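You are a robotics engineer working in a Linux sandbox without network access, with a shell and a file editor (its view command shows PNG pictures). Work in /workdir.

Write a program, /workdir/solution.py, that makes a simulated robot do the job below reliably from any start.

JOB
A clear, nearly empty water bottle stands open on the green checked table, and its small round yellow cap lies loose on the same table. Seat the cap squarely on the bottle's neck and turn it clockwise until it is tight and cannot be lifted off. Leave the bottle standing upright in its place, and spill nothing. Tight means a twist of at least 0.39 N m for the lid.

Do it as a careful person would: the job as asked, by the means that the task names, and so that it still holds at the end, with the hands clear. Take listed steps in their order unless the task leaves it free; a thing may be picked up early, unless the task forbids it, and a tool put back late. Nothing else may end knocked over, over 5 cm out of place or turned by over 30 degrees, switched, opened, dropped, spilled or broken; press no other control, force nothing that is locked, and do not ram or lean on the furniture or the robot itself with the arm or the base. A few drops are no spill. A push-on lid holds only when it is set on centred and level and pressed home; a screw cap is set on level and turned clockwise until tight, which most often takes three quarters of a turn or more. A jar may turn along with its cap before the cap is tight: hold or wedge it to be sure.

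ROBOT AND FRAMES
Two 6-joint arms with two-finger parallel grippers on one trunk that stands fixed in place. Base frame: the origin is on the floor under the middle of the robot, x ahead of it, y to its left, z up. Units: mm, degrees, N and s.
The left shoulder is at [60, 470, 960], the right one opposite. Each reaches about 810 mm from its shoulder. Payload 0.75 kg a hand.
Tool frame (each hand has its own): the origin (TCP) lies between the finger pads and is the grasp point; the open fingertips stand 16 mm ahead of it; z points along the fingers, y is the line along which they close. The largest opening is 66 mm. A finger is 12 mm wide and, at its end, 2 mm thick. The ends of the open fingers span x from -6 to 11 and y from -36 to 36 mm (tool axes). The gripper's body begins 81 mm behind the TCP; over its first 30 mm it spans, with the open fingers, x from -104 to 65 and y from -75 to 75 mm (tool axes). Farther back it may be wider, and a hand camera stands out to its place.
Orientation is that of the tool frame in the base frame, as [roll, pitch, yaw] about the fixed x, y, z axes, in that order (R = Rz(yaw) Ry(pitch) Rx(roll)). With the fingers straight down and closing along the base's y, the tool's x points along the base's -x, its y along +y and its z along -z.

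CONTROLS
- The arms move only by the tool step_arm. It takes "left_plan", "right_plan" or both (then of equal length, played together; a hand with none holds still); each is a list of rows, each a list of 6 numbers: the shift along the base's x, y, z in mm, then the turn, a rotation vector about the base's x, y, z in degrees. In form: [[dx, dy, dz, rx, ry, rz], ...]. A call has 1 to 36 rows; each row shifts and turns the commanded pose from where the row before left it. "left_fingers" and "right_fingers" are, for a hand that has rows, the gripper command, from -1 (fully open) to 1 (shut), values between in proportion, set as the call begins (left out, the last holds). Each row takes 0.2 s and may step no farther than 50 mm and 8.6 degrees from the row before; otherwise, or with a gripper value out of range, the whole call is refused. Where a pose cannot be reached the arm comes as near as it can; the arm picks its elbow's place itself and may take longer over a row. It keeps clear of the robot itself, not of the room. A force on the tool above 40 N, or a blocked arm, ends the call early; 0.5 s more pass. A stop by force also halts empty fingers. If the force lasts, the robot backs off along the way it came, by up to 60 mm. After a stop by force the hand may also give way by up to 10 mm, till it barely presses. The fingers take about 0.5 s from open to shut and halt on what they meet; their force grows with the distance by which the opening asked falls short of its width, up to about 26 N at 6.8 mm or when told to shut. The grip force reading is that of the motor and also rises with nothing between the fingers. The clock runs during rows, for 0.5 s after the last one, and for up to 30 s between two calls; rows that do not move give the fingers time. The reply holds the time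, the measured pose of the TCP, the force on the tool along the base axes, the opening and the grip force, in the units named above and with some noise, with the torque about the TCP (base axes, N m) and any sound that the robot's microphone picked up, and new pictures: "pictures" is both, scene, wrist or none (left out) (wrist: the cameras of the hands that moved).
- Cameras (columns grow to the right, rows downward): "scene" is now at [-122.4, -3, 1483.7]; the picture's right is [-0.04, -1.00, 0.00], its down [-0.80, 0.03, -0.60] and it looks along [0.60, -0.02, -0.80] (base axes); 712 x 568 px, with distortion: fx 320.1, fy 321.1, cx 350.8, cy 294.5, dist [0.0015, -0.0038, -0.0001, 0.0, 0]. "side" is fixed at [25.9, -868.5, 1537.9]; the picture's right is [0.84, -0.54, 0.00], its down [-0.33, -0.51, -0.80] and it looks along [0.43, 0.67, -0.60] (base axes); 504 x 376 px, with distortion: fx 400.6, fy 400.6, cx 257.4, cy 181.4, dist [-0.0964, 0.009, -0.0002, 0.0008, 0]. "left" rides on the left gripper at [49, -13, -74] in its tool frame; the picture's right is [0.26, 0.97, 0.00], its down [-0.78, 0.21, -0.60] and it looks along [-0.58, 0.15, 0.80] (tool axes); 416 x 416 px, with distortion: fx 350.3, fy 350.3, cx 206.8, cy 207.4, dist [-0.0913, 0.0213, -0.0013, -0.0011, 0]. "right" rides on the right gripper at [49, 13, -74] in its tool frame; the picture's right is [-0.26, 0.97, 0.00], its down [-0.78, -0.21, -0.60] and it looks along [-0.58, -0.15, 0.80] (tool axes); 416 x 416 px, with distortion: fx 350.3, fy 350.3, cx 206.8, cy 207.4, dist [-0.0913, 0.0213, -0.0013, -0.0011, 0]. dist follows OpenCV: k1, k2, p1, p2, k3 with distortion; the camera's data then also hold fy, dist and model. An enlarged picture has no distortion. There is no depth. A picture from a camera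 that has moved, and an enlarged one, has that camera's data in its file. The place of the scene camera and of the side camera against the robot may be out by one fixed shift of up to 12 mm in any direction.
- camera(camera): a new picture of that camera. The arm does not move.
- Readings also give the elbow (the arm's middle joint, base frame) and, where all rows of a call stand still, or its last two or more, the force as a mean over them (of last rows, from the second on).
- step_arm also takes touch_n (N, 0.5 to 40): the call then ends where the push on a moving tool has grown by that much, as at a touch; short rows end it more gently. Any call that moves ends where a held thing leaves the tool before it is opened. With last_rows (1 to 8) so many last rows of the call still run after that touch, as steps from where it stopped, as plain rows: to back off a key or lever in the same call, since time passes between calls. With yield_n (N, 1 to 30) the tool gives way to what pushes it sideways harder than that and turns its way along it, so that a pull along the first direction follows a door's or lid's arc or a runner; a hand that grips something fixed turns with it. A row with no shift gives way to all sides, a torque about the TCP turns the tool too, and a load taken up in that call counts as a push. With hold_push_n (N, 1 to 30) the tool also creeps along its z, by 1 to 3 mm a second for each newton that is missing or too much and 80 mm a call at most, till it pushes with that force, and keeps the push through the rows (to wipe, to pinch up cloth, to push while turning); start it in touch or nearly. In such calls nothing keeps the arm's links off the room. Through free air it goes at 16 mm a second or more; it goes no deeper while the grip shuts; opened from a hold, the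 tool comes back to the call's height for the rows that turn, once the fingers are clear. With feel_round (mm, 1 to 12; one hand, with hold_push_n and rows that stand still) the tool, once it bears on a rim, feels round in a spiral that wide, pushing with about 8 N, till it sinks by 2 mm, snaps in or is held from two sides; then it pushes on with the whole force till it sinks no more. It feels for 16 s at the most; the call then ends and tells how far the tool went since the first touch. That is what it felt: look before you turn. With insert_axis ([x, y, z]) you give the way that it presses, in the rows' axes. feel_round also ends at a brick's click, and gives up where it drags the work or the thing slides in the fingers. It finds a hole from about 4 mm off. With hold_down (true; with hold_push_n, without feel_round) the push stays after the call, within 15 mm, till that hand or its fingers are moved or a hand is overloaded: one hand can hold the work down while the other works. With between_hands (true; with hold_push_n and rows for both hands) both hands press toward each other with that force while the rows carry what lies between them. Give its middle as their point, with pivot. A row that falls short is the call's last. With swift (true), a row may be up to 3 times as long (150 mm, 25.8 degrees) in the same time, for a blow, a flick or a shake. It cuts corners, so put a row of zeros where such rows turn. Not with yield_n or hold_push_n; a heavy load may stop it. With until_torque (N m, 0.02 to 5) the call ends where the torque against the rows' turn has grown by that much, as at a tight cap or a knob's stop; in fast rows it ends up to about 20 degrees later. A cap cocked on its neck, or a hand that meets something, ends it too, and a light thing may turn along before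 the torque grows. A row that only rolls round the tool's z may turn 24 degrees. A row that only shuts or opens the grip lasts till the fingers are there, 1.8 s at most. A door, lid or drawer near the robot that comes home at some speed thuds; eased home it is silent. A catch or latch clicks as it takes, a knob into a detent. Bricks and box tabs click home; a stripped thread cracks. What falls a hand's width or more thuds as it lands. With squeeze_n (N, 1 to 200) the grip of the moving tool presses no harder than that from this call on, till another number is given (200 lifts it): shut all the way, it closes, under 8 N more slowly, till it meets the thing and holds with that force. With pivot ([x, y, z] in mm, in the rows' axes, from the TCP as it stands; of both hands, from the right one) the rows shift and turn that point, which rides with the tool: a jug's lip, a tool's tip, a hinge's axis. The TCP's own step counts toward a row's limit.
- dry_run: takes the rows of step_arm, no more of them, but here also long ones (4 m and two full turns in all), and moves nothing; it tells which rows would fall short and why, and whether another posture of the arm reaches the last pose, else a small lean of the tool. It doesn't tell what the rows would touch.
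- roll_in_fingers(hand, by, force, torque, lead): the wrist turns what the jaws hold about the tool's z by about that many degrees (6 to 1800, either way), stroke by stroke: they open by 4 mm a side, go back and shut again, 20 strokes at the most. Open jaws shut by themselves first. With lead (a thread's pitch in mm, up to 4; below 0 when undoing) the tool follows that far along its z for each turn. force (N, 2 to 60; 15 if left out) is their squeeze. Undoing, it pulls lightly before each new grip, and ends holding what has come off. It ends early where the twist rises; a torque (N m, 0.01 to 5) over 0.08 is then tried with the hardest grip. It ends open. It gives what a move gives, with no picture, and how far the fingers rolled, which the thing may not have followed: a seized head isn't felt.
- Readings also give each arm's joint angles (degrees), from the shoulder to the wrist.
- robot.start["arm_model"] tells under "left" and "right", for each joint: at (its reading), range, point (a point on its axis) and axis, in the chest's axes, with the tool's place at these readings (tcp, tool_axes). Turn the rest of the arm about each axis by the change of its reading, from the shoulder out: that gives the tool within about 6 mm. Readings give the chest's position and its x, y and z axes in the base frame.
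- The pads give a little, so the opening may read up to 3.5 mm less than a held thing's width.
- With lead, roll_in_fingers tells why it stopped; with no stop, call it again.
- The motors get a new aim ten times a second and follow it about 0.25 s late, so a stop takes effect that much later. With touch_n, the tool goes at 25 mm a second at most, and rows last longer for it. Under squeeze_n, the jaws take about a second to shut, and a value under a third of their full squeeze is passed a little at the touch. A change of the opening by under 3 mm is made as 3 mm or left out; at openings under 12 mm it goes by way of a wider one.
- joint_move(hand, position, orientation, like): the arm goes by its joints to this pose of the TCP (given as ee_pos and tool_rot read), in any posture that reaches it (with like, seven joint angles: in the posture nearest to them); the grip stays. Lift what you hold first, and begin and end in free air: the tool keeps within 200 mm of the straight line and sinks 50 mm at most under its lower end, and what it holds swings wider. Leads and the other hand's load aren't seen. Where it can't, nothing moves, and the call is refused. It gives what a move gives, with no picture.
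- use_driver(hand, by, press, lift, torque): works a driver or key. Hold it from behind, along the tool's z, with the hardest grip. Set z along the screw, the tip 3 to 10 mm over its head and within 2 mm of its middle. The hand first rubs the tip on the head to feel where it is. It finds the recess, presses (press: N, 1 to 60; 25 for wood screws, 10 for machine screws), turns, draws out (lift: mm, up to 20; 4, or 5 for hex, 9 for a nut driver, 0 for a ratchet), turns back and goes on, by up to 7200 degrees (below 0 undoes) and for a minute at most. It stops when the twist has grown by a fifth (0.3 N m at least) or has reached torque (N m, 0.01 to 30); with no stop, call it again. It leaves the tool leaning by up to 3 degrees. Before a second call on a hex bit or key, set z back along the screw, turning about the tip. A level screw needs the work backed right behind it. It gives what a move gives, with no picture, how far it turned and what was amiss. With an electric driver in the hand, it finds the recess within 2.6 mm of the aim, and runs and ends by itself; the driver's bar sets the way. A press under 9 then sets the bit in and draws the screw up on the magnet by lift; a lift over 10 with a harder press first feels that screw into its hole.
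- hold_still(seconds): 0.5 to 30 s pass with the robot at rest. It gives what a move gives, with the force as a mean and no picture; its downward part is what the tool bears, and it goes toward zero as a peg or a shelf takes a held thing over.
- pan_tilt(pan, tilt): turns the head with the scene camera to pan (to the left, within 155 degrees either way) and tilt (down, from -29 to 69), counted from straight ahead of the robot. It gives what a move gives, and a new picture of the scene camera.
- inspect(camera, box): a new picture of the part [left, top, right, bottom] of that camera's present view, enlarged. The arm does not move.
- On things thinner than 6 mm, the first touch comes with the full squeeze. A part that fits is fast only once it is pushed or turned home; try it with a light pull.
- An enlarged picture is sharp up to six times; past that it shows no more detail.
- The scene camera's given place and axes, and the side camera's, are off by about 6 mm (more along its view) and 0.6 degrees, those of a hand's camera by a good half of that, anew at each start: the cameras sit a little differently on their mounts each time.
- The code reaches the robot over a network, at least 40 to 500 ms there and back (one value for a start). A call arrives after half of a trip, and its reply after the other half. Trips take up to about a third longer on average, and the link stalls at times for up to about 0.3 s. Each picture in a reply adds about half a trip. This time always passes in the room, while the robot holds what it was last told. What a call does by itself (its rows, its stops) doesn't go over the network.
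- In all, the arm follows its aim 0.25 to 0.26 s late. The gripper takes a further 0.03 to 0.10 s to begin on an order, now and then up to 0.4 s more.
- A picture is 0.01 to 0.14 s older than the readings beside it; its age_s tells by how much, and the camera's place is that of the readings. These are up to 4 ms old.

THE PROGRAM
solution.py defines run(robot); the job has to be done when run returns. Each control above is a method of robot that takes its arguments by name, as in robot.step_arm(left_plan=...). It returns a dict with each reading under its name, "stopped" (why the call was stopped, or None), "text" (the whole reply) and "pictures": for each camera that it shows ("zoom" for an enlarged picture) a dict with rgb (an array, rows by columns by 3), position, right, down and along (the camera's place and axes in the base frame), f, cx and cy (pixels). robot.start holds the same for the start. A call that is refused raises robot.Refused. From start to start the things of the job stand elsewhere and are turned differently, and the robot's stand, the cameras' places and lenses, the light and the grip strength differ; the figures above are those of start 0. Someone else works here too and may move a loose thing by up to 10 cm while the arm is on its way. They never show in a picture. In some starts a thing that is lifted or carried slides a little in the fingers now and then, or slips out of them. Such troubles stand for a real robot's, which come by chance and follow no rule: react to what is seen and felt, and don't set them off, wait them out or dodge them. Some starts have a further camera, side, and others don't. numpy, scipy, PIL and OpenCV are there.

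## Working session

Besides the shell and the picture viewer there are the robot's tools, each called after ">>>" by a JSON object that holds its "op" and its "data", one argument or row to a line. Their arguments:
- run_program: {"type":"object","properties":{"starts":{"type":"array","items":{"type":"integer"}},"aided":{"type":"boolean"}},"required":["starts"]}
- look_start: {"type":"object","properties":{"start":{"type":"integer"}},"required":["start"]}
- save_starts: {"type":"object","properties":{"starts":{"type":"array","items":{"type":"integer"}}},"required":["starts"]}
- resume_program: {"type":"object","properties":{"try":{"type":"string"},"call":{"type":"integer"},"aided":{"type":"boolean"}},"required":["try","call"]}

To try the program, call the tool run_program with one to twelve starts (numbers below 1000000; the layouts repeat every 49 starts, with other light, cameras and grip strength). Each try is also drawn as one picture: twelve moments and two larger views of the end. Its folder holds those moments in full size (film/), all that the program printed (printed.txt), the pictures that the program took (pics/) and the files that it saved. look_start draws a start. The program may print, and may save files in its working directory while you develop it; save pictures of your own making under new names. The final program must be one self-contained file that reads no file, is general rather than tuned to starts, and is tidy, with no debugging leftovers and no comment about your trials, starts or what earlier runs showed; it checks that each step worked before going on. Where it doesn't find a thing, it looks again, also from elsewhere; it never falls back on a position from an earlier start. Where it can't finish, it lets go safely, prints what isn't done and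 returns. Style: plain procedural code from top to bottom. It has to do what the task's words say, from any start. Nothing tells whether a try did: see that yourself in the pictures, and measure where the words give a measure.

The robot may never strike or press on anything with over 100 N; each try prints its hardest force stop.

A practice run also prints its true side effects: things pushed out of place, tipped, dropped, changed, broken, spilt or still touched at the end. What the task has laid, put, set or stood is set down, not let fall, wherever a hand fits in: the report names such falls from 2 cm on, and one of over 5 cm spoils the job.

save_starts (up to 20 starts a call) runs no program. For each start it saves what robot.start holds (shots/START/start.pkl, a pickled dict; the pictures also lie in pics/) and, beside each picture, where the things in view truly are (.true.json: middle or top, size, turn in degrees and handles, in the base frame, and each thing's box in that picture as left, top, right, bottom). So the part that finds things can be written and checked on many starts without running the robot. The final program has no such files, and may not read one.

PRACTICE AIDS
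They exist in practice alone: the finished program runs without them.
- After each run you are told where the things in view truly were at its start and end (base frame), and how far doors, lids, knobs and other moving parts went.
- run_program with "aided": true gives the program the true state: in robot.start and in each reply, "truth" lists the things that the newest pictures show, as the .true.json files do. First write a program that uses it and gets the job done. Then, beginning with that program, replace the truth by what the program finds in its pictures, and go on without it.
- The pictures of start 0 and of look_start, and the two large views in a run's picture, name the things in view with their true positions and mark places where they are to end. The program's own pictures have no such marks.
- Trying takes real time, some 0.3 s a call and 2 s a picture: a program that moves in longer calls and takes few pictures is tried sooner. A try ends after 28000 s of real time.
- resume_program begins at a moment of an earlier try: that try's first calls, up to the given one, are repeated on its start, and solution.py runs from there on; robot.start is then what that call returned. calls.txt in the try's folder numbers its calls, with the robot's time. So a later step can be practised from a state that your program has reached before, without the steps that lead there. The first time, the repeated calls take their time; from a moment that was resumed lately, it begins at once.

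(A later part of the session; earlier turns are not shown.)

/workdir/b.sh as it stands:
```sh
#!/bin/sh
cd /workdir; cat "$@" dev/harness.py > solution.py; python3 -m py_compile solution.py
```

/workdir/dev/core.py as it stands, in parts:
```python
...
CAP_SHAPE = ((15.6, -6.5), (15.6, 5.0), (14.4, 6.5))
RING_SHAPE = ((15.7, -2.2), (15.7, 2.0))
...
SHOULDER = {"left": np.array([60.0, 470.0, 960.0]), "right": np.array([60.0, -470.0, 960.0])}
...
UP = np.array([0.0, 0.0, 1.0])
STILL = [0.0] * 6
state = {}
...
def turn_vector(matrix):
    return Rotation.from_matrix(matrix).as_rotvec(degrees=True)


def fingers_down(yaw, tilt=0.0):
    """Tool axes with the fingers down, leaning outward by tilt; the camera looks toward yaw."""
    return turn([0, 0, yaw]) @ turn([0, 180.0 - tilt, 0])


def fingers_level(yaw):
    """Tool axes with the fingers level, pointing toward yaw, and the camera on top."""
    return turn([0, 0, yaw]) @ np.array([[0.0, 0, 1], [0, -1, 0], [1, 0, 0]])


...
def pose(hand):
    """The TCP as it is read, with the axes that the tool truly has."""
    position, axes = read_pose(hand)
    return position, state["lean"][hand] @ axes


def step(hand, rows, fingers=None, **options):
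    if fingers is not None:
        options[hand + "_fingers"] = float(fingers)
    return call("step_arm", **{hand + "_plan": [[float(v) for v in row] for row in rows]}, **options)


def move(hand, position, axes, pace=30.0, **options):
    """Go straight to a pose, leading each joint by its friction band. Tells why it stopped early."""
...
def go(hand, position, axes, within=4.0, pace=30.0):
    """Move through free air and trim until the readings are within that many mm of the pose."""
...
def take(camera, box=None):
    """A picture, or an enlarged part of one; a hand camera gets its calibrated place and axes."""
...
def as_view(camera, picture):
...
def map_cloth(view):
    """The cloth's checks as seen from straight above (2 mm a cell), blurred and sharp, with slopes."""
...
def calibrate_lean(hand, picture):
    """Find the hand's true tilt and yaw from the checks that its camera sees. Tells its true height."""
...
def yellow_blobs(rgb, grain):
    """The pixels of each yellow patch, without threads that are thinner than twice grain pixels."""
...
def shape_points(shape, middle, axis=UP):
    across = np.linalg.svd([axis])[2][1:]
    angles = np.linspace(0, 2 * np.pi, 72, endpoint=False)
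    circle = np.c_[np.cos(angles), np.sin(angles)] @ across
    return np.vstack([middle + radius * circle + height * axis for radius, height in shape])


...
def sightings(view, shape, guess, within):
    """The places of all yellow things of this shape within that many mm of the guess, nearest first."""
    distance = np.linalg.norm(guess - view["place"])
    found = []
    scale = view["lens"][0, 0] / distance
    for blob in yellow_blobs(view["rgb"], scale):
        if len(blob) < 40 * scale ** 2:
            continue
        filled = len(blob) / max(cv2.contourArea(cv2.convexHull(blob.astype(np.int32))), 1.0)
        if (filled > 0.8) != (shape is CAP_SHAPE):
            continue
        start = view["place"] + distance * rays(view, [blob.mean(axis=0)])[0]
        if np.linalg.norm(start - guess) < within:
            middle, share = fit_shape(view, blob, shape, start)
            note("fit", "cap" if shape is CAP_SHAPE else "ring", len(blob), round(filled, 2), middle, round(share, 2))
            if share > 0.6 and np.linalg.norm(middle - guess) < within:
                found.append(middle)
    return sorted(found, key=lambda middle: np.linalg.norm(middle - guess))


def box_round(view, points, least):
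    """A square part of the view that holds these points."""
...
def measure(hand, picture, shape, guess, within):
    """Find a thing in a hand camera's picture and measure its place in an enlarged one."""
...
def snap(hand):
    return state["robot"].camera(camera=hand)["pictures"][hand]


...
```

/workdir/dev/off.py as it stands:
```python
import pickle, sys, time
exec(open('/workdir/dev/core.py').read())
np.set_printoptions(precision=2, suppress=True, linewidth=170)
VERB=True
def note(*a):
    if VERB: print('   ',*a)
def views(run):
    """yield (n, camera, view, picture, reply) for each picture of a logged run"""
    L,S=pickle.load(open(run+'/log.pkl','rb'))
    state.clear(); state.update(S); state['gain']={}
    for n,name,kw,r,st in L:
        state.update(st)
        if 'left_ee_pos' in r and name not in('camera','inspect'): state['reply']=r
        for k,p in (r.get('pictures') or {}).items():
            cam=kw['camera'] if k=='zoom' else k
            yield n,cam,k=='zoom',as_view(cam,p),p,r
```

View /workdir/my/a.png

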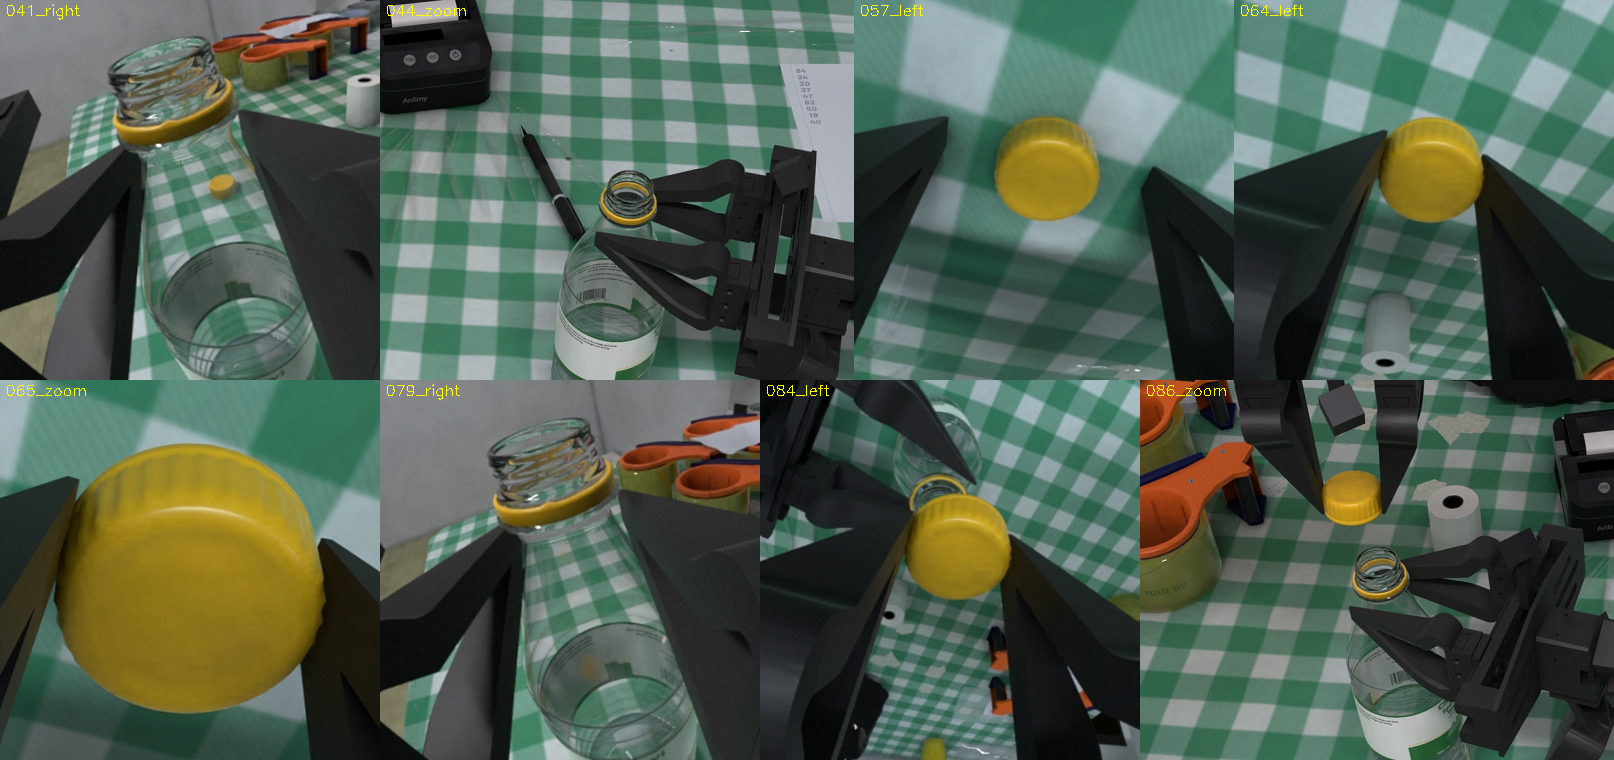

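```bash
cd /workdir && tail -22 runs/011_start6/calls.txt | cut -c1-200; ls runs/011_start6; python3 - <<'E'
import pickle
L,S=pickle.load(open('runs/011_start6/log.pkl','rb'))
print(L[63][3]['text'][:1500]); print(L[63][3]['truth'][:2]); print(S.keys())
E
```

```text
50 71.8 s step_arm
51 73.8 s step_arm
52 75.8 s step_arm
53 76.2 s camera
54 76.7 s inspect
55 80.0 s step_arm
56 81.5 s step_arm
57 83.3 s step_arm
58 88.1 s step_arm
59 89.5 s step_arm
60 89.9 s camera
61 91.7 s step_arm
62 93.1 s step_arm
63 93.4 s camera
64 95.2 s step_arm
65 95.6 s camera
66 96.2 s inspect
67 98.7 s step_arm
68 100.1 s step_arm
69 100.4 s camera
70 101.1 s camera
71 101.7 s inspect
calls.txt
film
film.png
log.pkl
pics
printed.txt
solution.py
clock: 95.2
left_ee_pos: [377.6, 261.3, 1052.0]
left_tool_rot: [177.7, 0.4, 179.8]
left_force: [0.0, 0.2, -0.6]
left_moment: [-0.13, 0.06, -0.03]
left_opening: 30.2
left_grasp_force: 32.7
left_joint angles: [34.4, 4.6, 0.0, 86.0, -2.1, 90.5, 34.2]
left_elbow: [129.0, 423.1, 1254.0]
right_ee_pos: [426.2, 138.6, 942.3]
right_tool_rot: [81.1, -88.4, 173.7]
right_force: [2.5, 2.0, -3.5]
right_moment: [0.33, -0.01, 0.1]
right_opening: 32.5
right_grasp_force: 31.5
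right_joint angles: [52.9, 50.5, 0.0, 72.5, 143.8, 39.2, 28.0]
right_elbow: [222.0, -255.0, 1105.0]
right joints allow a turn about the tool's z of: [140.0, -200.0]
chest position: [-0.0, 0.0, 959.9]
chest axes: [[1.0, 0.0, 0.0], [0.0, 1.0, 0.0], [0.0, 0.0, 1.0]]
head pan, tilt: [0.1, 48.1]
stopped in row 3 (right hand): the force on the tool changed by as much as was asked; the commanded pose now lies on the row's line, as far along as the tool got
[{'name': 'water bottle', 'centre': [427.0, 137.0, 865.0], 'size': [64.0, 64.0, 213.0], 'yaw': -16.0, 'tilt': 1, 'foot_top_z': [757.0, 972.0]}, {'name': 'lid', 'centre': [374.0, 260.0, 1043.0], 'size': [32.0, 32.0, 13.0], 'yaw': -105.0, 'tilt': 1, 'foot_top_z': [1036.0, 1050.0]}]
dict_keys(['reply', 'lean', 'mount', 'lead', 'gain', 'brightest'])
```

```bash
cd /workdir && cat > dev/restore.py <<'E'

def restore(robot, run, call_no=None):
    import pickle
    L, S = pickle.load(open("/workdir/runs/%s/log.pkl" % run, "rb"))
    state.update(S); state.update(robot=robot)
    for n, name, kw, r, st in L:
        if call_no is not None and n > call_no: break
        state.update(st)
        if "left_ee_pos" in r: state["reply"] = r
        if name == "camera" and kw["camera"] == "scene" and "cloth" not in state: as_view("scene", r["pictures"]["scene"])
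        if name == "inspect" and "cloth" not in state:
            state["cloth"] = map_cloth(as_view("scene", r["pictures"]["zoom"]))
    state["lead"] = {h: np.zeros(6) for h in SHOULDER}
def truth(name):
    return [t for t in state["reply"]["truth"] if t["name"] == name][0]
E
cat > dev/e20.py <<'E'

def run(robot):
    restore(robot, "011_start6")
    level = fingers_level(75 + turn_vector(state["lean"]["right"])[2])
    p, R = pose("right")
    move("right", p - 22 * UP, level, 4)
    pic = snap("right"); note(calibrate_lean("right", pic))
    ring = measure("right", pic, RING_SHAPE, pose("right")[0] + level @ [20, 0, 3], 40)
    p, R = pose("right"); note("ring in hand", (ring - p) @ R, "right tilt", turn_vector(R @ level.T))
    down = fingers_down(60)
    CIN = np.array([0.5, 0.3, 11.5])
    go("left", ring + [-20, 0, 90], down, 4)
    go("left", ring - down @ [25, 0, 68], down, 2)
    pic = snap("left"); note(calibrate_lean("left", pic))
    ring = measure("left", pic, RING_SHAPE, ring, 60)
    p, R = pose("left")
    cap = measure("left", pic, CAP_SHAPE, p + R @ CIN, 30); note("cap in hand", (cap - p) @ R)
    note("ring", ring, "cap", cap, "diff", cap - ring)
    go("left", ring + 26 * UP - down @ CIN, down, 1.0, 10)
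    pic = snap("left"); pic = snap("right")
    v = as_view("right", pic); take("right", box_round(v, ring + 15 * UP + 2 * shape_points(CAP_SHAPE, np.zeros(3)), 70))
    take("scene", box_round(take("scene"), [ring], 95))
    note(truth("water bottle"), truth("lid"))
E
./b.sh dev/core.py dev/restore.py dev/e20.py
```

```text
(no output)
```

>>> {"op": "resume_program", "data": {
  "try": "011_start6",
  "call": 71,
  "aided": true
}}

```text
start 6: the program crashed; ended at 115 s after 9 calls; force stops 0; side effects: water bottle was pushed out of place; water bottle is still touched; water bottle/cap is still touched; picture: runs/012_start6/film.png
truly, at the start (base frame, mm): water bottle middle [395.0, -116.0, 856.0], turned -16.0 degrees; lid middle [450.0, 100.0, 756.0], turned -90.0 degrees
truly, at the end (base frame, mm): water bottle middle [429.0, 138.0, 857.0], turned -16.0 degrees; lid middle [440.0, 160.0, 1013.0], turned -46.0 degrees; full paper roll middle [668.0, 133.0, 778.0], turned 60.0 degrees; printer feed button middle [698.0, 13.0, 796.0], slid to -0.0 (shut 0.0, open 2.0); printer test button middle [701.0, -5.0, 796.0], slid to -0.0 (shut 0.0, open 2.0); ballpoint pen middle [604.0, -98.0, 755.0], turned -73.0 degrees; printer power button middle [705.0, -24.0, 796.0], slid to -0.0 (shut 0.0, open 2.0); lid release button middle [745.0, 50.0, 798.0], slid to -0.0 (shut 0.0, open 3.0); packing tape roll middle [644.0, 371.0, 776.0], turned -34.0 degrees; tape dispenser middle [677.0, 354.0, 783.0], turned -34.0 degrees; dispenser roller middle [709.0, 312.0, 780.0], turned to 0.0 degrees (shut 0.0, open 360.0); label printer middle [743.0, 2.0, 775.0], turned -80.0 degrees; paper end middle [746.0, 2.0, 790.0], its own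 corners [[747.0, 30.0, 764.0], [756.0, -25.0, 764.0], [763.0, -24.0, 808.0], [754.0, 31.0, 808.0]], 40% lying open; printer lid middle [770.0, 7.0, 801.0], turned to 0.3 degrees (shut 0.0, open 112.0); dispenser roller middle [688.0, 439.0, 780.0], turned to 0.0 degrees (shut 0.0, open 360.0); tape dispenser middle [659.0, 483.0, 783.0], turned -38.0 degrees
truly, parts that move: printer power button slides from 0 (shut) to 2 (open) mm: -0 at the start, -0 to -0 on the way, -0 at the end; printer test button slides from 0 (shut) to 2 (open) mm: -0 at the start, -0 to -0 on the way, -0 at the end; printer feed button slides from 0 (shut) to 2 (open) mm: -0 at the start, -0 to -0 on the way, -0 at the end; lid release button slides from 0 (shut) to 3 (open) mm: -0 at the start, -0 to -0 on the way, -0 at the end; printer lid turns from 0 (shut) to 112 (open) degrees: 0.3 at the start, 0.3 to 0.3 on the way, 0.3 at the end; dispenser roller turns from 0 (shut) to 360 (open) degrees: 0 at the start, 0 to 0 on the way, 0 at the end; dispenser roller turns from 0 (shut) to 360 (open) degrees: 0 at the start, 0 to 0 on the way, 0 at the end; dispenser roller turns from 0 (shut) to 360 (open) degrees: 0 at the start, 0 to 0 on the way, 0 at the end
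  1 104.5 R [428.4, 137.7, 934.2] q7 25.9 F [-10.3, -12.8, 8.8] M [-0.41, 0.14, -0.1] op 32.2/30.5    | bottle [429, 138, 857] y-16.0 t1 | lid [403, 138, 1039] y-105.0 t2
  2 camera ['right'] | bottle [429, 138, 857] y-16.0 t1 | lid [403, 138, 1039] y-105.0 t2
    lean right [0.7 0.7 0.7 0.7 0.7] [-1.3  1.8 -1.6] [-4.  -0.1 -0. ] 1684
    933.9005126633116
    fit ring 2841 0.55 [429.2 140.8 954.4] 1.0
  3 inspect ['right', [100, 33, 279, 213]] | bottle [429, 138, 857] y-16.0 t1 | lid [403, 138, 1039] y-105.0 t2
    fit ring 14657 0.56 [429.3 140.7 954.3] 1.0
    ring in hand [20.1  0.   3.5] right tilt [ 1.1 -0.3  0.1]
  4 108.9 L [410.8, 143.8, 1046.4] q7 102.8 F [1.4, 0.2, -4.6] M [-0.34, -0.15, -0.09] op 30.2/32.1    | bottle [429, 138, 857] y-16.0 t1 | lid [409, 141, 1038] y-46.0 t1
  5 110.3 L [408.5, 138.2, 1043.1] q7 102.8 F [19.3, -20.0, 9.1] M [0.32, 0.16, 0.06] op 30.2/32.4    | bottle [429, 138, 857] y-16.0 t1 | lid [406, 135, 1035] y-46.0 t1
  6 111.9 L [441.0, 165.4, 1027.4] q7 98.0 F [2.2, -2.5, 6.9] M [0.23, 0.25, 0.05] op 30.2/31.9    | bottle [429, 138, 857] y-16.0 t1 | lid [439, 162, 1019] y-46.0 t1
  7 113.4 L [442.3, 163.7, 1020.7] q7 98.2 F [-13.8, 12.0, -5.0] M [0.15, 0.33, -0.07] op 30.2/32.6    | bottle [429, 138, 857] y-16.0 t1 | lid [440, 160, 1012] y-46.0 t1
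  8 camera ['left'] | bottle [429, 138, 857] y-16.0 t1 | lid [440, 160, 1012] y-46.0 t1
    lean left [1. 1. 1. 1. 1.] [-2.   0.4  1.4] [-3.  -0.3  5.4] 2823
    1026.3128149576635
    fit ring 269 0.5 [435.3 127.3 952.1] 0.0
    fit ring 364 0.36 [416.  134.5 953.7] 0.0
    fit cap 10469 0.99 [ 440.7  162.5 1009.5] 0.9
  9 inspect ['left', [137, 99, 296, 259]] | bottle [429, 138, 857] y-16.0 t1 | lid [440, 160, 1013] y-46.0 t1
    fit cap 69133 0.98 [ 440.8  162.2 1009.8] 0.87
    cap in hand [ 2.2  0.6 10.9]
Traceback (most recent call last):
  File "solution.py", line 489, in run
    _run(_Spy(robot))
    ~~~~^^^^^^^^^^^^^
  File "solution.py", line 451, in run
    note("ring", ring, "cap", cap, "diff", cap - ring)
                                           ~~~~^~~~~~
TypeError: unsupported operand type(s) for -: 'float' and 'NoneType'
```

```bash
cd /workdir && cat > /tmp/m.py <<'E'
# usage: m.py run n... : picture + yellow mask
exec(open('dev/off.py').read())
out=[]
L,S=pickle.load(open(sys.argv[1]+'/log.pkl','rb'))
state.update(S)
for n,name,kw,r,st in L:
    state.update(st)
    if 'left_ee_pos' in r: state['reply']=r
    for k,p in (r.get('pictures') or {}).items():
        cam=kw['camera'] if k=='zoom' else k
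        v=as_view(cam,p)
        if n not in map(int,sys.argv[2:]): continue
        im=np.clip(v['rgb']*1.3,0,255).astype(np.uint8); im2=im.copy()
        sc=v['lens'][0,0]/(750 if cam=='scene' else 120)
        for k,b in enumerate(yellow_blobs(v['rgb'],sc)): im2[b[:,1],b[:,0]]=[(255,0,255),(0,0,255),(255,0,0),(0,255,255)][k%4]
        out.append(np.vstack([cv2.resize(i,(int(i.shape[1]*520/i.shape[0]),520)) for i in (im,im2)]))
cv2.imwrite('my/a.png',np.hstack(out)[...,::-1])
E
python3 /tmp/m.py runs/012_start6 8 9
```

```text
(no output)
```

View /workdir/my/a.png

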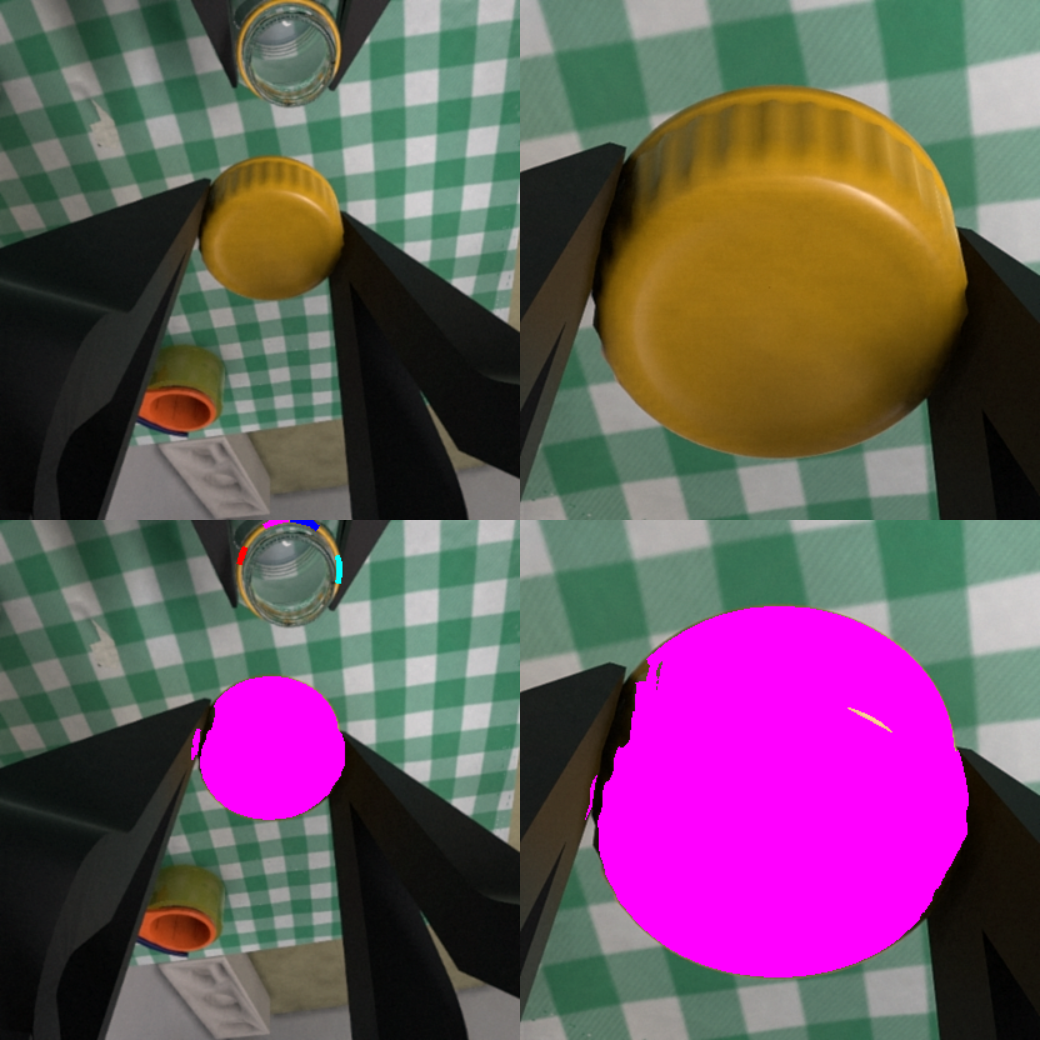

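```bash
cd /workdir && sed -i 's/for blob in yellow_blobs(view\["rgb"\], scale):/for blob in yellow_blobs(view["rgb"], 0.6 * scale):/' dev/core.py && cat > dev/e20.py <<'E'

def run(robot):
    restore(robot, "012_start6")
    ring = np.array([429.3, 140.7, 954.3])
    down = fingers_down(60)
    CIN = np.array([2.2, 0.3, 10.9])
    go("left", ring - down @ [12, 0, 68], down, 2)
    pic = snap("left"); note(calibrate_lean("left", pic))
    ring = measure("left", pic, RING_SHAPE, ring, 60)
    p, R = pose("left")
    cap = p + R @ CIN
    note("ring", ring, "cap", cap, "diff", cap - ring)
    go("left", ring + 26 * UP - down @ CIN, down, 1.0, 10)
    p, R = pose("left"); note("diff", p + R @ CIN - ring)
    pic = snap("left"); pic = snap("right")
    v = as_view("right", pic); take("right", box_round(v, ring + 15 * UP + 2 * shape_points(CAP_SHAPE, np.zeros(3)), 70))
    take("scene", box_round(take("scene"), [ring], 95))
    note(truth("water bottle"), truth("lid"))
E
./b.sh dev/core.py dev/restore.py dev/e20.py; tail -3 runs/012_start6/calls.txt
```

```text
78 113.4 s step_arm
79 113.7 s camera
80 114.4 s inspect
```

>>> {"op": "resume_program", "data": {
  "try": "012_start6",
  "call": 80,
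  "aided": true
}}

```text
start 6: the program ran to its end; ended at 132 s after 16 calls; force stops 0; side effects: water bottle was pushed out of place; water bottle is still touched; water bottle/cap is still touched; picture: runs/013_start6/film.png
truly, at the start (base frame, mm): water bottle middle [395.0, -116.0, 856.0], turned -16.0 degrees; lid middle [450.0, 100.0, 756.0], turned -90.0 degrees
truly, at the end (base frame, mm): water bottle middle [429.0, 138.0, 857.0], turned -16.0 degrees; lid middle [428.0, 138.0, 977.0], turned -46.0 degrees; full paper roll middle [668.0, 133.0, 778.0], turned 60.0 degrees; printer feed button middle [698.0, 13.0, 796.0], slid to -0.0 (shut 0.0, open 2.0); printer test button middle [701.0, -5.0, 796.0], slid to -0.0 (shut 0.0, open 2.0); ballpoint pen middle [604.0, -98.0, 755.0], turned -73.0 degrees; printer power button middle [705.0, -24.0, 796.0], slid to -0.0 (shut 0.0, open 2.0); lid release button middle [745.0, 50.0, 798.0], slid to -0.0 (shut 0.0, open 3.0); packing tape roll middle [644.0, 371.0, 776.0], turned -34.0 degrees; tape dispenser middle [677.0, 354.0, 783.0], turned -34.0 degrees; dispenser roller middle [709.0, 312.0, 780.0], turned to 0.0 degrees (shut 0.0, open 360.0); label printer middle [743.0, 2.0, 775.0], turned -80.0 degrees; paper end middle [746.0, 2.0, 790.0], its own corners [[747.0, 30.0, 764.0], [756.0, -25.0, 764.0], [763.0, -24.0, 808.0], [754.0, 31.0, 808.0]], 40% lying open; printer lid middle [770.0, 7.0, 801.0], turned to 0.3 degrees (shut 0.0, open 112.0); dispenser roller middle [688.0, 439.0, 780.0], turned to 0.0 degrees (shut 0.0, open 360.0); tape dispenser middle [659.0, 483.0, 783.0], turned -38.0 degrees
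truly, parts that move: printer feed button slides from 0 (shut) to 2 (open) mm: -0 at the start, -0 to -0 on the way, -0 at the end; printer test button slides from 0 (shut) to 2 (open) mm: -0 at the start, -0 to -0 on the way, -0 at the end; printer power button slides from 0 (shut) to 2 (open) mm: -0 at the start, -0 to -0 on the way, -0 at the end; lid release button slides from 0 (shut) to 3 (open) mm: -0 at the start, -0 to -0 on the way, -0 at the end; dispenser roller turns from 0 (shut) to 360 (open) degrees: 0 at the start, 0 to 0 on the way, 0 at the end; printer lid turns from 0 (shut) to 112 (open) degrees: 0.3 at the start, 0.3 to 0.3 on the way, 0.3 at the end; dispenser roller turns from 0 (shut) to 360 (open) degrees: 0 at the start, 0 to 0 on the way, 0 at the end
49.3, 1014.4] q7 99.3 F [16.9, -15.3, 6.1] M [0.31, 0.18, 0.08] op 30.2/32.1    | bottle [429, 138, 857] y-16.0 t0 | lid [433, 146, 1006] y-46.0 t1
  3 118.9 L [435.9, 150.9, 1017.2] q7 99.3 F [10.3, -10.4, -0.6] M [-0.23, -0.05, -0.06] op 30.2/32.3    | bottle [429, 138, 857] y-16.0 t0 | lid [434, 148, 1009] y-46.0 t1
  4 120.4 L [436.2, 151.2, 1022.4] q7 99.8 F [0.4, 1.0, -9.8] M [-0.29, -0.18, -0.05] op 30.2/32.1    | bottle [429, 138, 857] y-16.0 t0 | lid [434, 148, 1014] y-46.0 t1
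  5 camera ['left'] | bottle [429, 138, 857] y-16.0 t0 | lid [434, 148, 1015] y-46.0 t1
    None
    fit ring 643 0.18 [428.5 139.1 952.2] 1.0
  6 inspect ['left', [166, 20, 276, 131]] | bottle [429, 138, 857] y-16.0 t0 | lid [434, 148, 1015] y-46.0 t1
    fit ring 7181 0.15 [428.5 139.9 949. ] 1.0
    ring [428.5 139.9 949. ] cap [ 434.9  149.5 1011.5] diff [ 6.3  9.6 62.4]
  7 123.5 L [429.3, 141.1, 989.0] q7 101.3 F [16.6, -15.0, 4.7] M [0.33, 0.17, -0.04] op 30.2/31.7    | bottle [429, 138, 857] y-16.0 t0 | lid [427, 137, 981] y-46.0 t2
  8 124.9 L [430.0, 142.7, 989.6] q7 100.9 F [-11.8, 10.5, -6.2] M [-0.32, -0.17, 0.02] op 30.2/31.8    | bottle [429, 138, 857] y-16.0 t0 | lid [427, 139, 982] y-46.0 t2
  9 126.3 L [429.8, 142.2, 990.9] q7 100.8 F [-13.0, 10.4, -4.6] M [0.02, -0.2, 0.02] op 30.2/32.1    | bottle [429, 138, 857] y-16.0 t0 | lid [427, 138, 983] y-46.0 t2
 10 127.8 L [429.9, 141.7, 988.4] q7 100.8 F [-12.0, 9.7, -2.0] M [0.16, -0.04, 0.01] op 30.2/31.4    | bottle [429, 138, 857] y-16.0 t0 | lid [427, 138, 980] y-46.0 t2
 11 129.2 L [430.7, 141.8, 985.6] q7 101.1 F [3.4, -2.8, 7.0] M [0.14, 0.38, -0.06] op 30.2/32.4    | bottle [429, 138, 857] y-16.0 t0 | lid [428, 138, 978] y-46.0 t1
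    diff [ 0.8  0.1 25.6]
 12 camera ['left'] | bottle [429, 138, 857] y-16.0 t0 | lid [428, 138, 978] y-46.0 t1
 13 camera ['right'] | bottle [429, 138, 857] y-16.0 t0 | lid [428, 138, 977] y-46.0 t1
 14 inspect ['right', [11, 0, 323, 312]] | bottle [429, 138, 857] y-16.0 t0 | lid [428, 138, 977] y-46.0 t1
 15 camera ['scene'] | bottle [429, 138, 857] y-16.0 t0 | lid [428, 138, 977] y-46.0 t1
 16 inspect ['scene', [233, 228, 352, 323]] | bottle [429, 138, 857] y-16.0 t0 | lid [428, 138, 977] y-46.0 t1
    {'name': 'water bottle', 'centre': [429.0, 138.0, 857.0], 'size': [64.0, 64.0, 213.0], 'yaw': -16.0, 'tilt': 0, 'foot_top_z': [750.0, 963.0]} {'name': 'lid', 'centre': [428.0, 138.0, 978.0], 'size': [32.0, 32.0, 13.0], 'yaw': -46.0, 'tilt': 1, 'foot_top_z': [971.0, 985.0]}
```

```bash
cd /workdir && python3 /tmp/m.py runs/013_start6 6 13 14 16; tail -2 runs/013_start6/calls.txt
```

```text
95 131.0 s camera
96 131.5 s inspect
```

View /workdir/my/a.png

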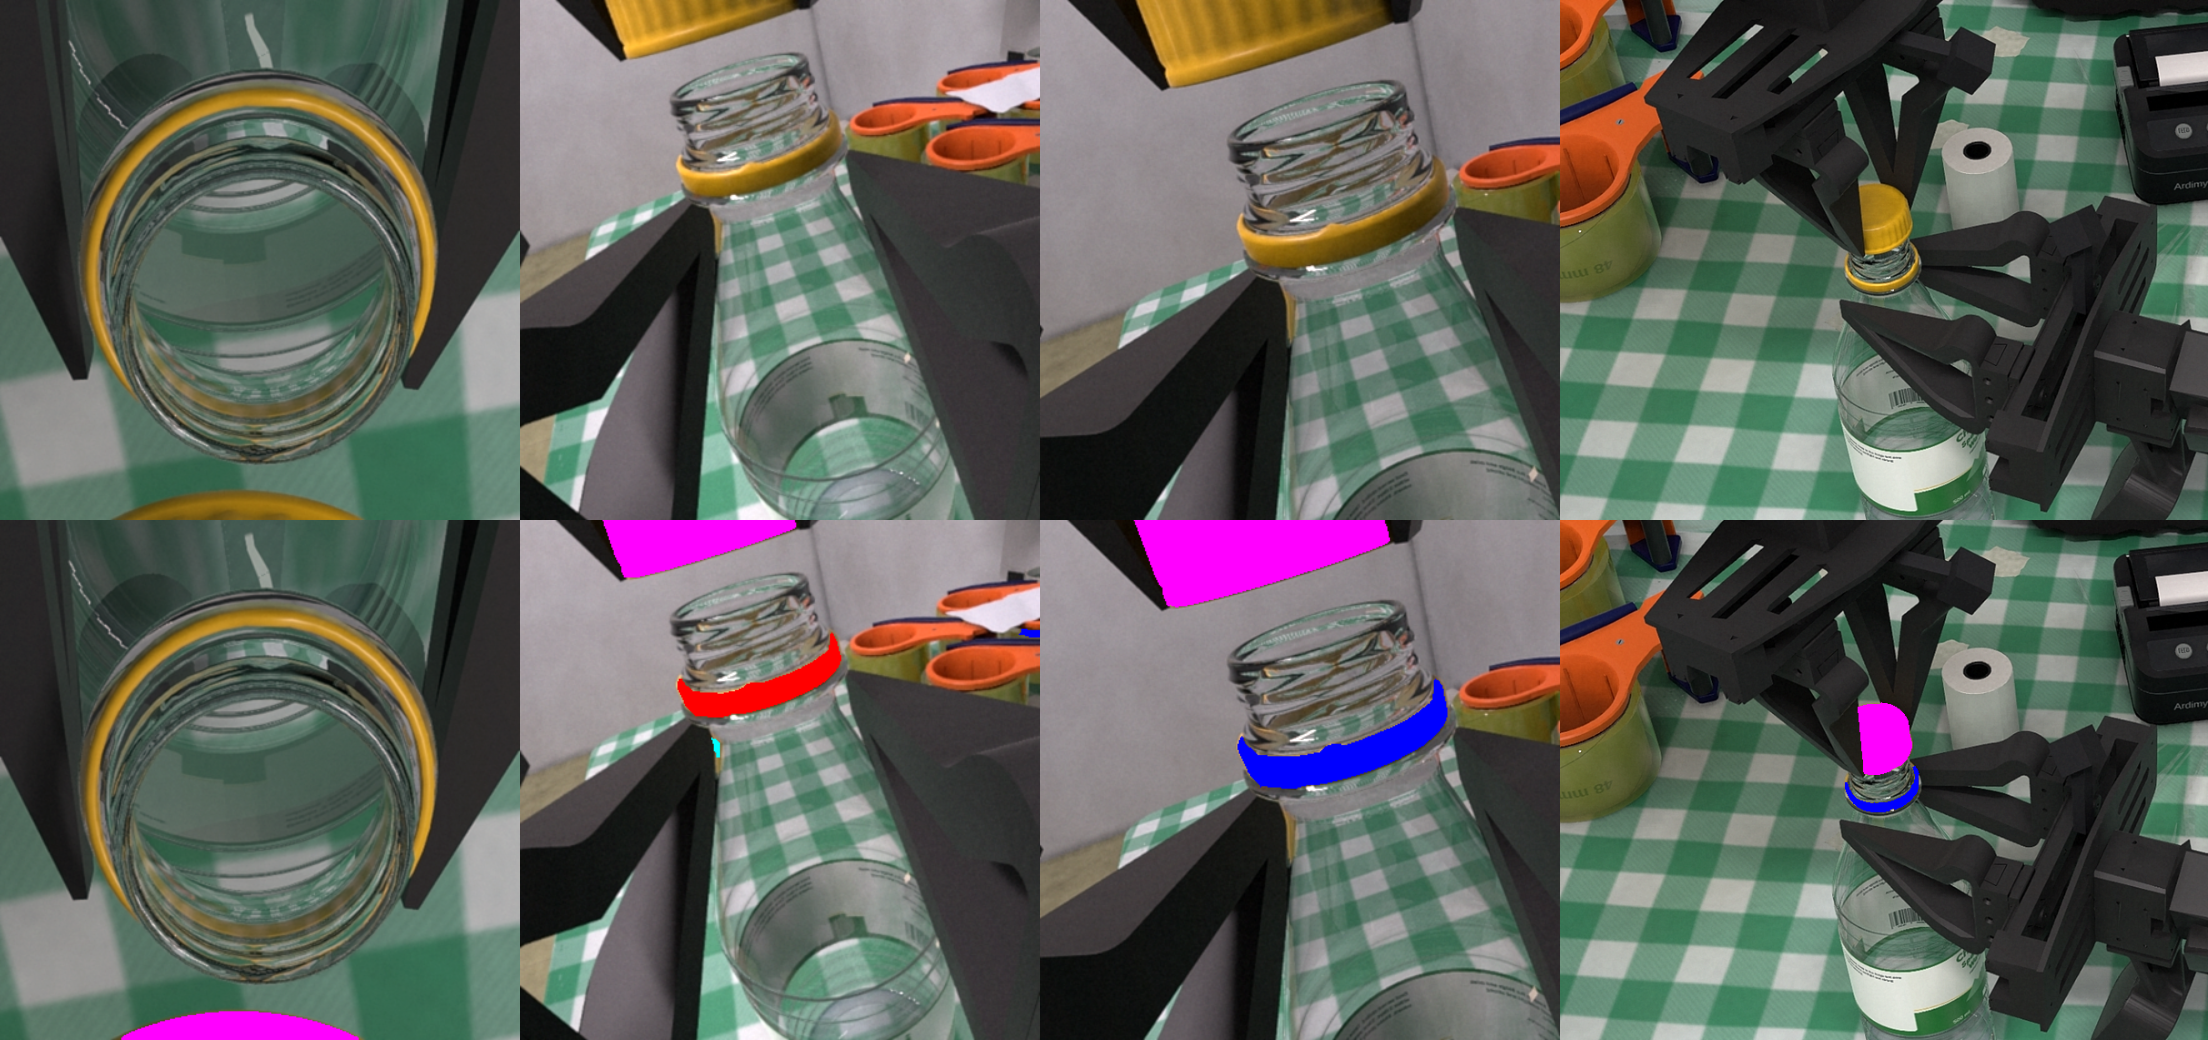

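```bash
cd /workdir && cat > dev/e21.py <<'E'

def run(robot):
    restore(robot, "013_start6")
    down = fingers_down(60)
    p, R = pose("left")
    for k in range(5):
        step("left", [[0, 0, -1.5, 0, 0, 0]] * 4 + [STILL] * 2)
    snap("right")
    note(truth("water bottle"), truth("lid"))
    piv = R @ [2.2, 0.3, 10.9]
    for k in range(9):
        p, R = pose("left")
        r = step("left", [[0, 0, 0, 0, 0, -7.5]] * 4 + [STILL] * 2, pivot=[float(v) for v in R @ [2.2, 0.3, 10.9]])
        if k % 3 == 2: snap("right")
    note(truth("water bottle"), truth("lid"))
    note(r["text"][-400:])
E
./b.sh dev/core.py dev/restore.py dev/e21.py
```

```text
(no output)
```

>>> {"op": "resume_program", "data": {
  "try": "013_start6",
  "call": 96,
  "aided": true
}}

```text
start 6: the program ran to its end; ended at 162 s after 18 calls; force stops 0; side effects: water bottle was pushed out of place; water bottle is still touched; water bottle/cap is still touched; picture: runs/014_start6/film.png
truly, at the start (base frame, mm): water bottle middle [395.0, -116.0, 856.0], turned -16.0 degrees; lid middle [450.0, 100.0, 756.0], turned -90.0 degrees
truly, at the end (base frame, mm): water bottle middle [430.0, 137.0, 856.0], turned -17.0 degrees; lid middle [430.0, 137.0, 960.0], turned 53.0 degrees; full paper roll middle [668.0, 133.0, 778.0], turned 60.0 degrees; printer feed button middle [698.0, 13.0, 796.0], slid to -0.0 (shut 0.0, open 2.0); printer test button middle [701.0, -5.0, 796.0], slid to -0.0 (shut 0.0, open 2.0); ballpoint pen middle [604.0, -98.0, 755.0], turned -73.0 degrees; printer power button middle [705.0, -24.0, 796.0], slid to -0.0 (shut 0.0, open 2.0); lid release button middle [745.0, 50.0, 798.0], slid to -0.0 (shut 0.0, open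 3.0); packing tape roll middle [644.0, 371.0, 776.0], turned -34.0 degrees; tape dispenser middle [677.0, 354.0, 783.0], turned -34.0 degrees; dispenser roller middle [709.0, 312.0, 780.0], turned to 0.0 degrees (shut 0.0, open 360.0); label printer middle [743.0, 2.0, 775.0], turned -80.0 degrees; paper end middle [746.0, 2.0, 790.0], its own corners [[747.0, 30.0, 764.0], [756.0, -25.0, 764.0], [763.0, -24.0, 808.0], [754.0, 31.0, 808.0]], 40% lying open; printer lid middle [770.0, 7.0, 801.0], turned to 0.3 degrees (shut 0.0, open 112.0); dispenser roller middle [688.0, 439.0, 780.0], turned to 0.0 degrees (shut 0.0, open 360.0); tape dispenser middle [659.0, 483.0, 783.0], turned -38.0 degrees
truly, parts that move: printer feed button slides from 0 (shut) to 2 (open) mm: -0 at the start, -0 to -0 on the way, -0 at the end; printer test button slides from 0 (shut) to 2 (open) mm: -0 at the start, -0 to -0 on the way, -0 at the end; printer power button slides from 0 (shut) to 2 (open) mm: -0 at the start, -0 to -0 on the way, -0 at the end; lid release button slides from 0 (shut) to 3 (open) mm: -0 at the start, -0 to -0 on the way, -0 at the end; dispenser roller turns from 0 (shut) to 360 (open) degrees: 0 at the start, 0 to 0 on the way, 0 at the end; printer lid turns from 0 (shut) to 112 (open) degrees: 0.3 at the start, 0.3 to 0.3 on the way, 0.3 at the end; dispenser roller turns from 0 (shut) to 360 (open) degrees: 0 at the start, 0 to 0 on the way, 0 at the end
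985924052189143, -10.991336100321844]}   | bottle [430, 137, 856] y-16.0 t0 | lid [430, 137, 962] y-135.0 t0
 10 camera ['right'] | bottle [430, 137, 856] y-16.0 t0 | lid [430, 137, 962] y-135.0 t0
 11 151.0 L [432.6, 138.3, 968.3] q7 -19.1 F [-5.1, 5.2, 12.5] M [-0.31, -0.03, 0.08] op 30.2/32.5 {'pivot': [-1.2800004697631844, 0.676909428942848, -11.029206336922616]}   | bottle [430, 137, 856] y-16.0 t0 | lid [430, 137, 962] y-165.0 t0
 12 153.0 L [431.2, 138.3, 967.6] q7 -49.8 F [-11.4, 11.0, 8.3] M [-0.32, -0.03, 0.05] op 29.9/31.9 {'pivot': [-0.526494490558958, 1.2189692492086832, -11.044316073025728]}   | bottle [430, 137, 856] y-16.0 t0 | lid [429, 137, 961] y165.0 t0
 13 155.1 L [430.0, 138.7, 966.9] q7 -80.0 F [-9.8, 9.2, 10.8] M [0.07, 0.06, 0.11] op 30.2/32.1 {'pivot': [0.3973541891733267, 1.2869574653272748, -11.042003900143515]}   | bottle [430, 137, 856] y-16.0 t0 | lid [429, 137, 961] y136.0 t1
 14 camera ['right'] | bottle [430, 137, 856] y-16.0 t0 | lid [429, 137, 961] y136.0 t1
 15 157.5 L [429.3, 139.6, 966.4] q7 -110.1 F [-8.2, 6.8, 10.7] M [0.07, 0.16, 0.12] op 30.2/32.1 {'pivot': [1.2827158709235051, 0.8739811396375083, -11.015025962839971]}   | bottle [430, 137, 857] y-16.0 t0 | lid [429, 138, 961] y106.0 t1
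 16 159.6 L [428.9, 140.5, 966.2] q7 -139.9 F [-11.2, 9.6, 9.2] M [-0.13, -0.16, 0.13] op 30.2/32.3 {'pivot': [1.8183727718115388, 0.10255748790003173, -10.97374149615389]}   | bottle [430, 137, 857] y-16.0 t0 | lid [429, 138, 960] y76.0 t1
 17 161.6 L [430.4, 140.6, 965.4] q7 -167.5 F [-10.4, 8.3, 7.7] M [-0.31, -0.09, 0.7] op 30.2/32.1 {'pivot': [1.8635852364225969, -0.8504560594396194, -10.933607572871358]}   | bottle [430, 137, 856] y-17.0 t0 | lid [430, 137, 960] y53.0 t0
 18 camera ['right'] | bottle [430, 137, 856] y-17.0 t0 | lid [430, 137, 960] y53.0 t0
    {'name': 'water bottle', 'centre': [430.0, 137.0, 856.0], 'size': [64.0, 64.0, 213.0], 'yaw': -17.0, 'tilt': 0, 'foot_top_z': [750.0, 963.0]} {'name': 'lid', 'centre': [430.0, 137.0, 960.0], 'size': [32.0, 32.0, 13.0], 'yaw': 53.0, 'tilt': 0, 'foot_top_z': [953.0, 967.0]}
    0.51, 0.05, 5.09]
right_moment: [0.13, -0.05, -0.38]
right_opening: 32.2
right_grasp_force: 29.9
right_joint angles: [52.5, 53.1, 0.0, 71.4, 146.6, 43.3, 25.6]
right_elbow: [228.0, -250.9, 1091.9]
left joints allow a turn about the tool's z of: [0.0, -340.0]
chest position: [-0.2, -0.1, 959.9]
chest axes: [[1.0, 0.0, 0.0002], [0.0, 1.0, 0.0001], [-0.0002, -0.0001, 1.0]]
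head pan, tilt: [0.1, 48.1]
```

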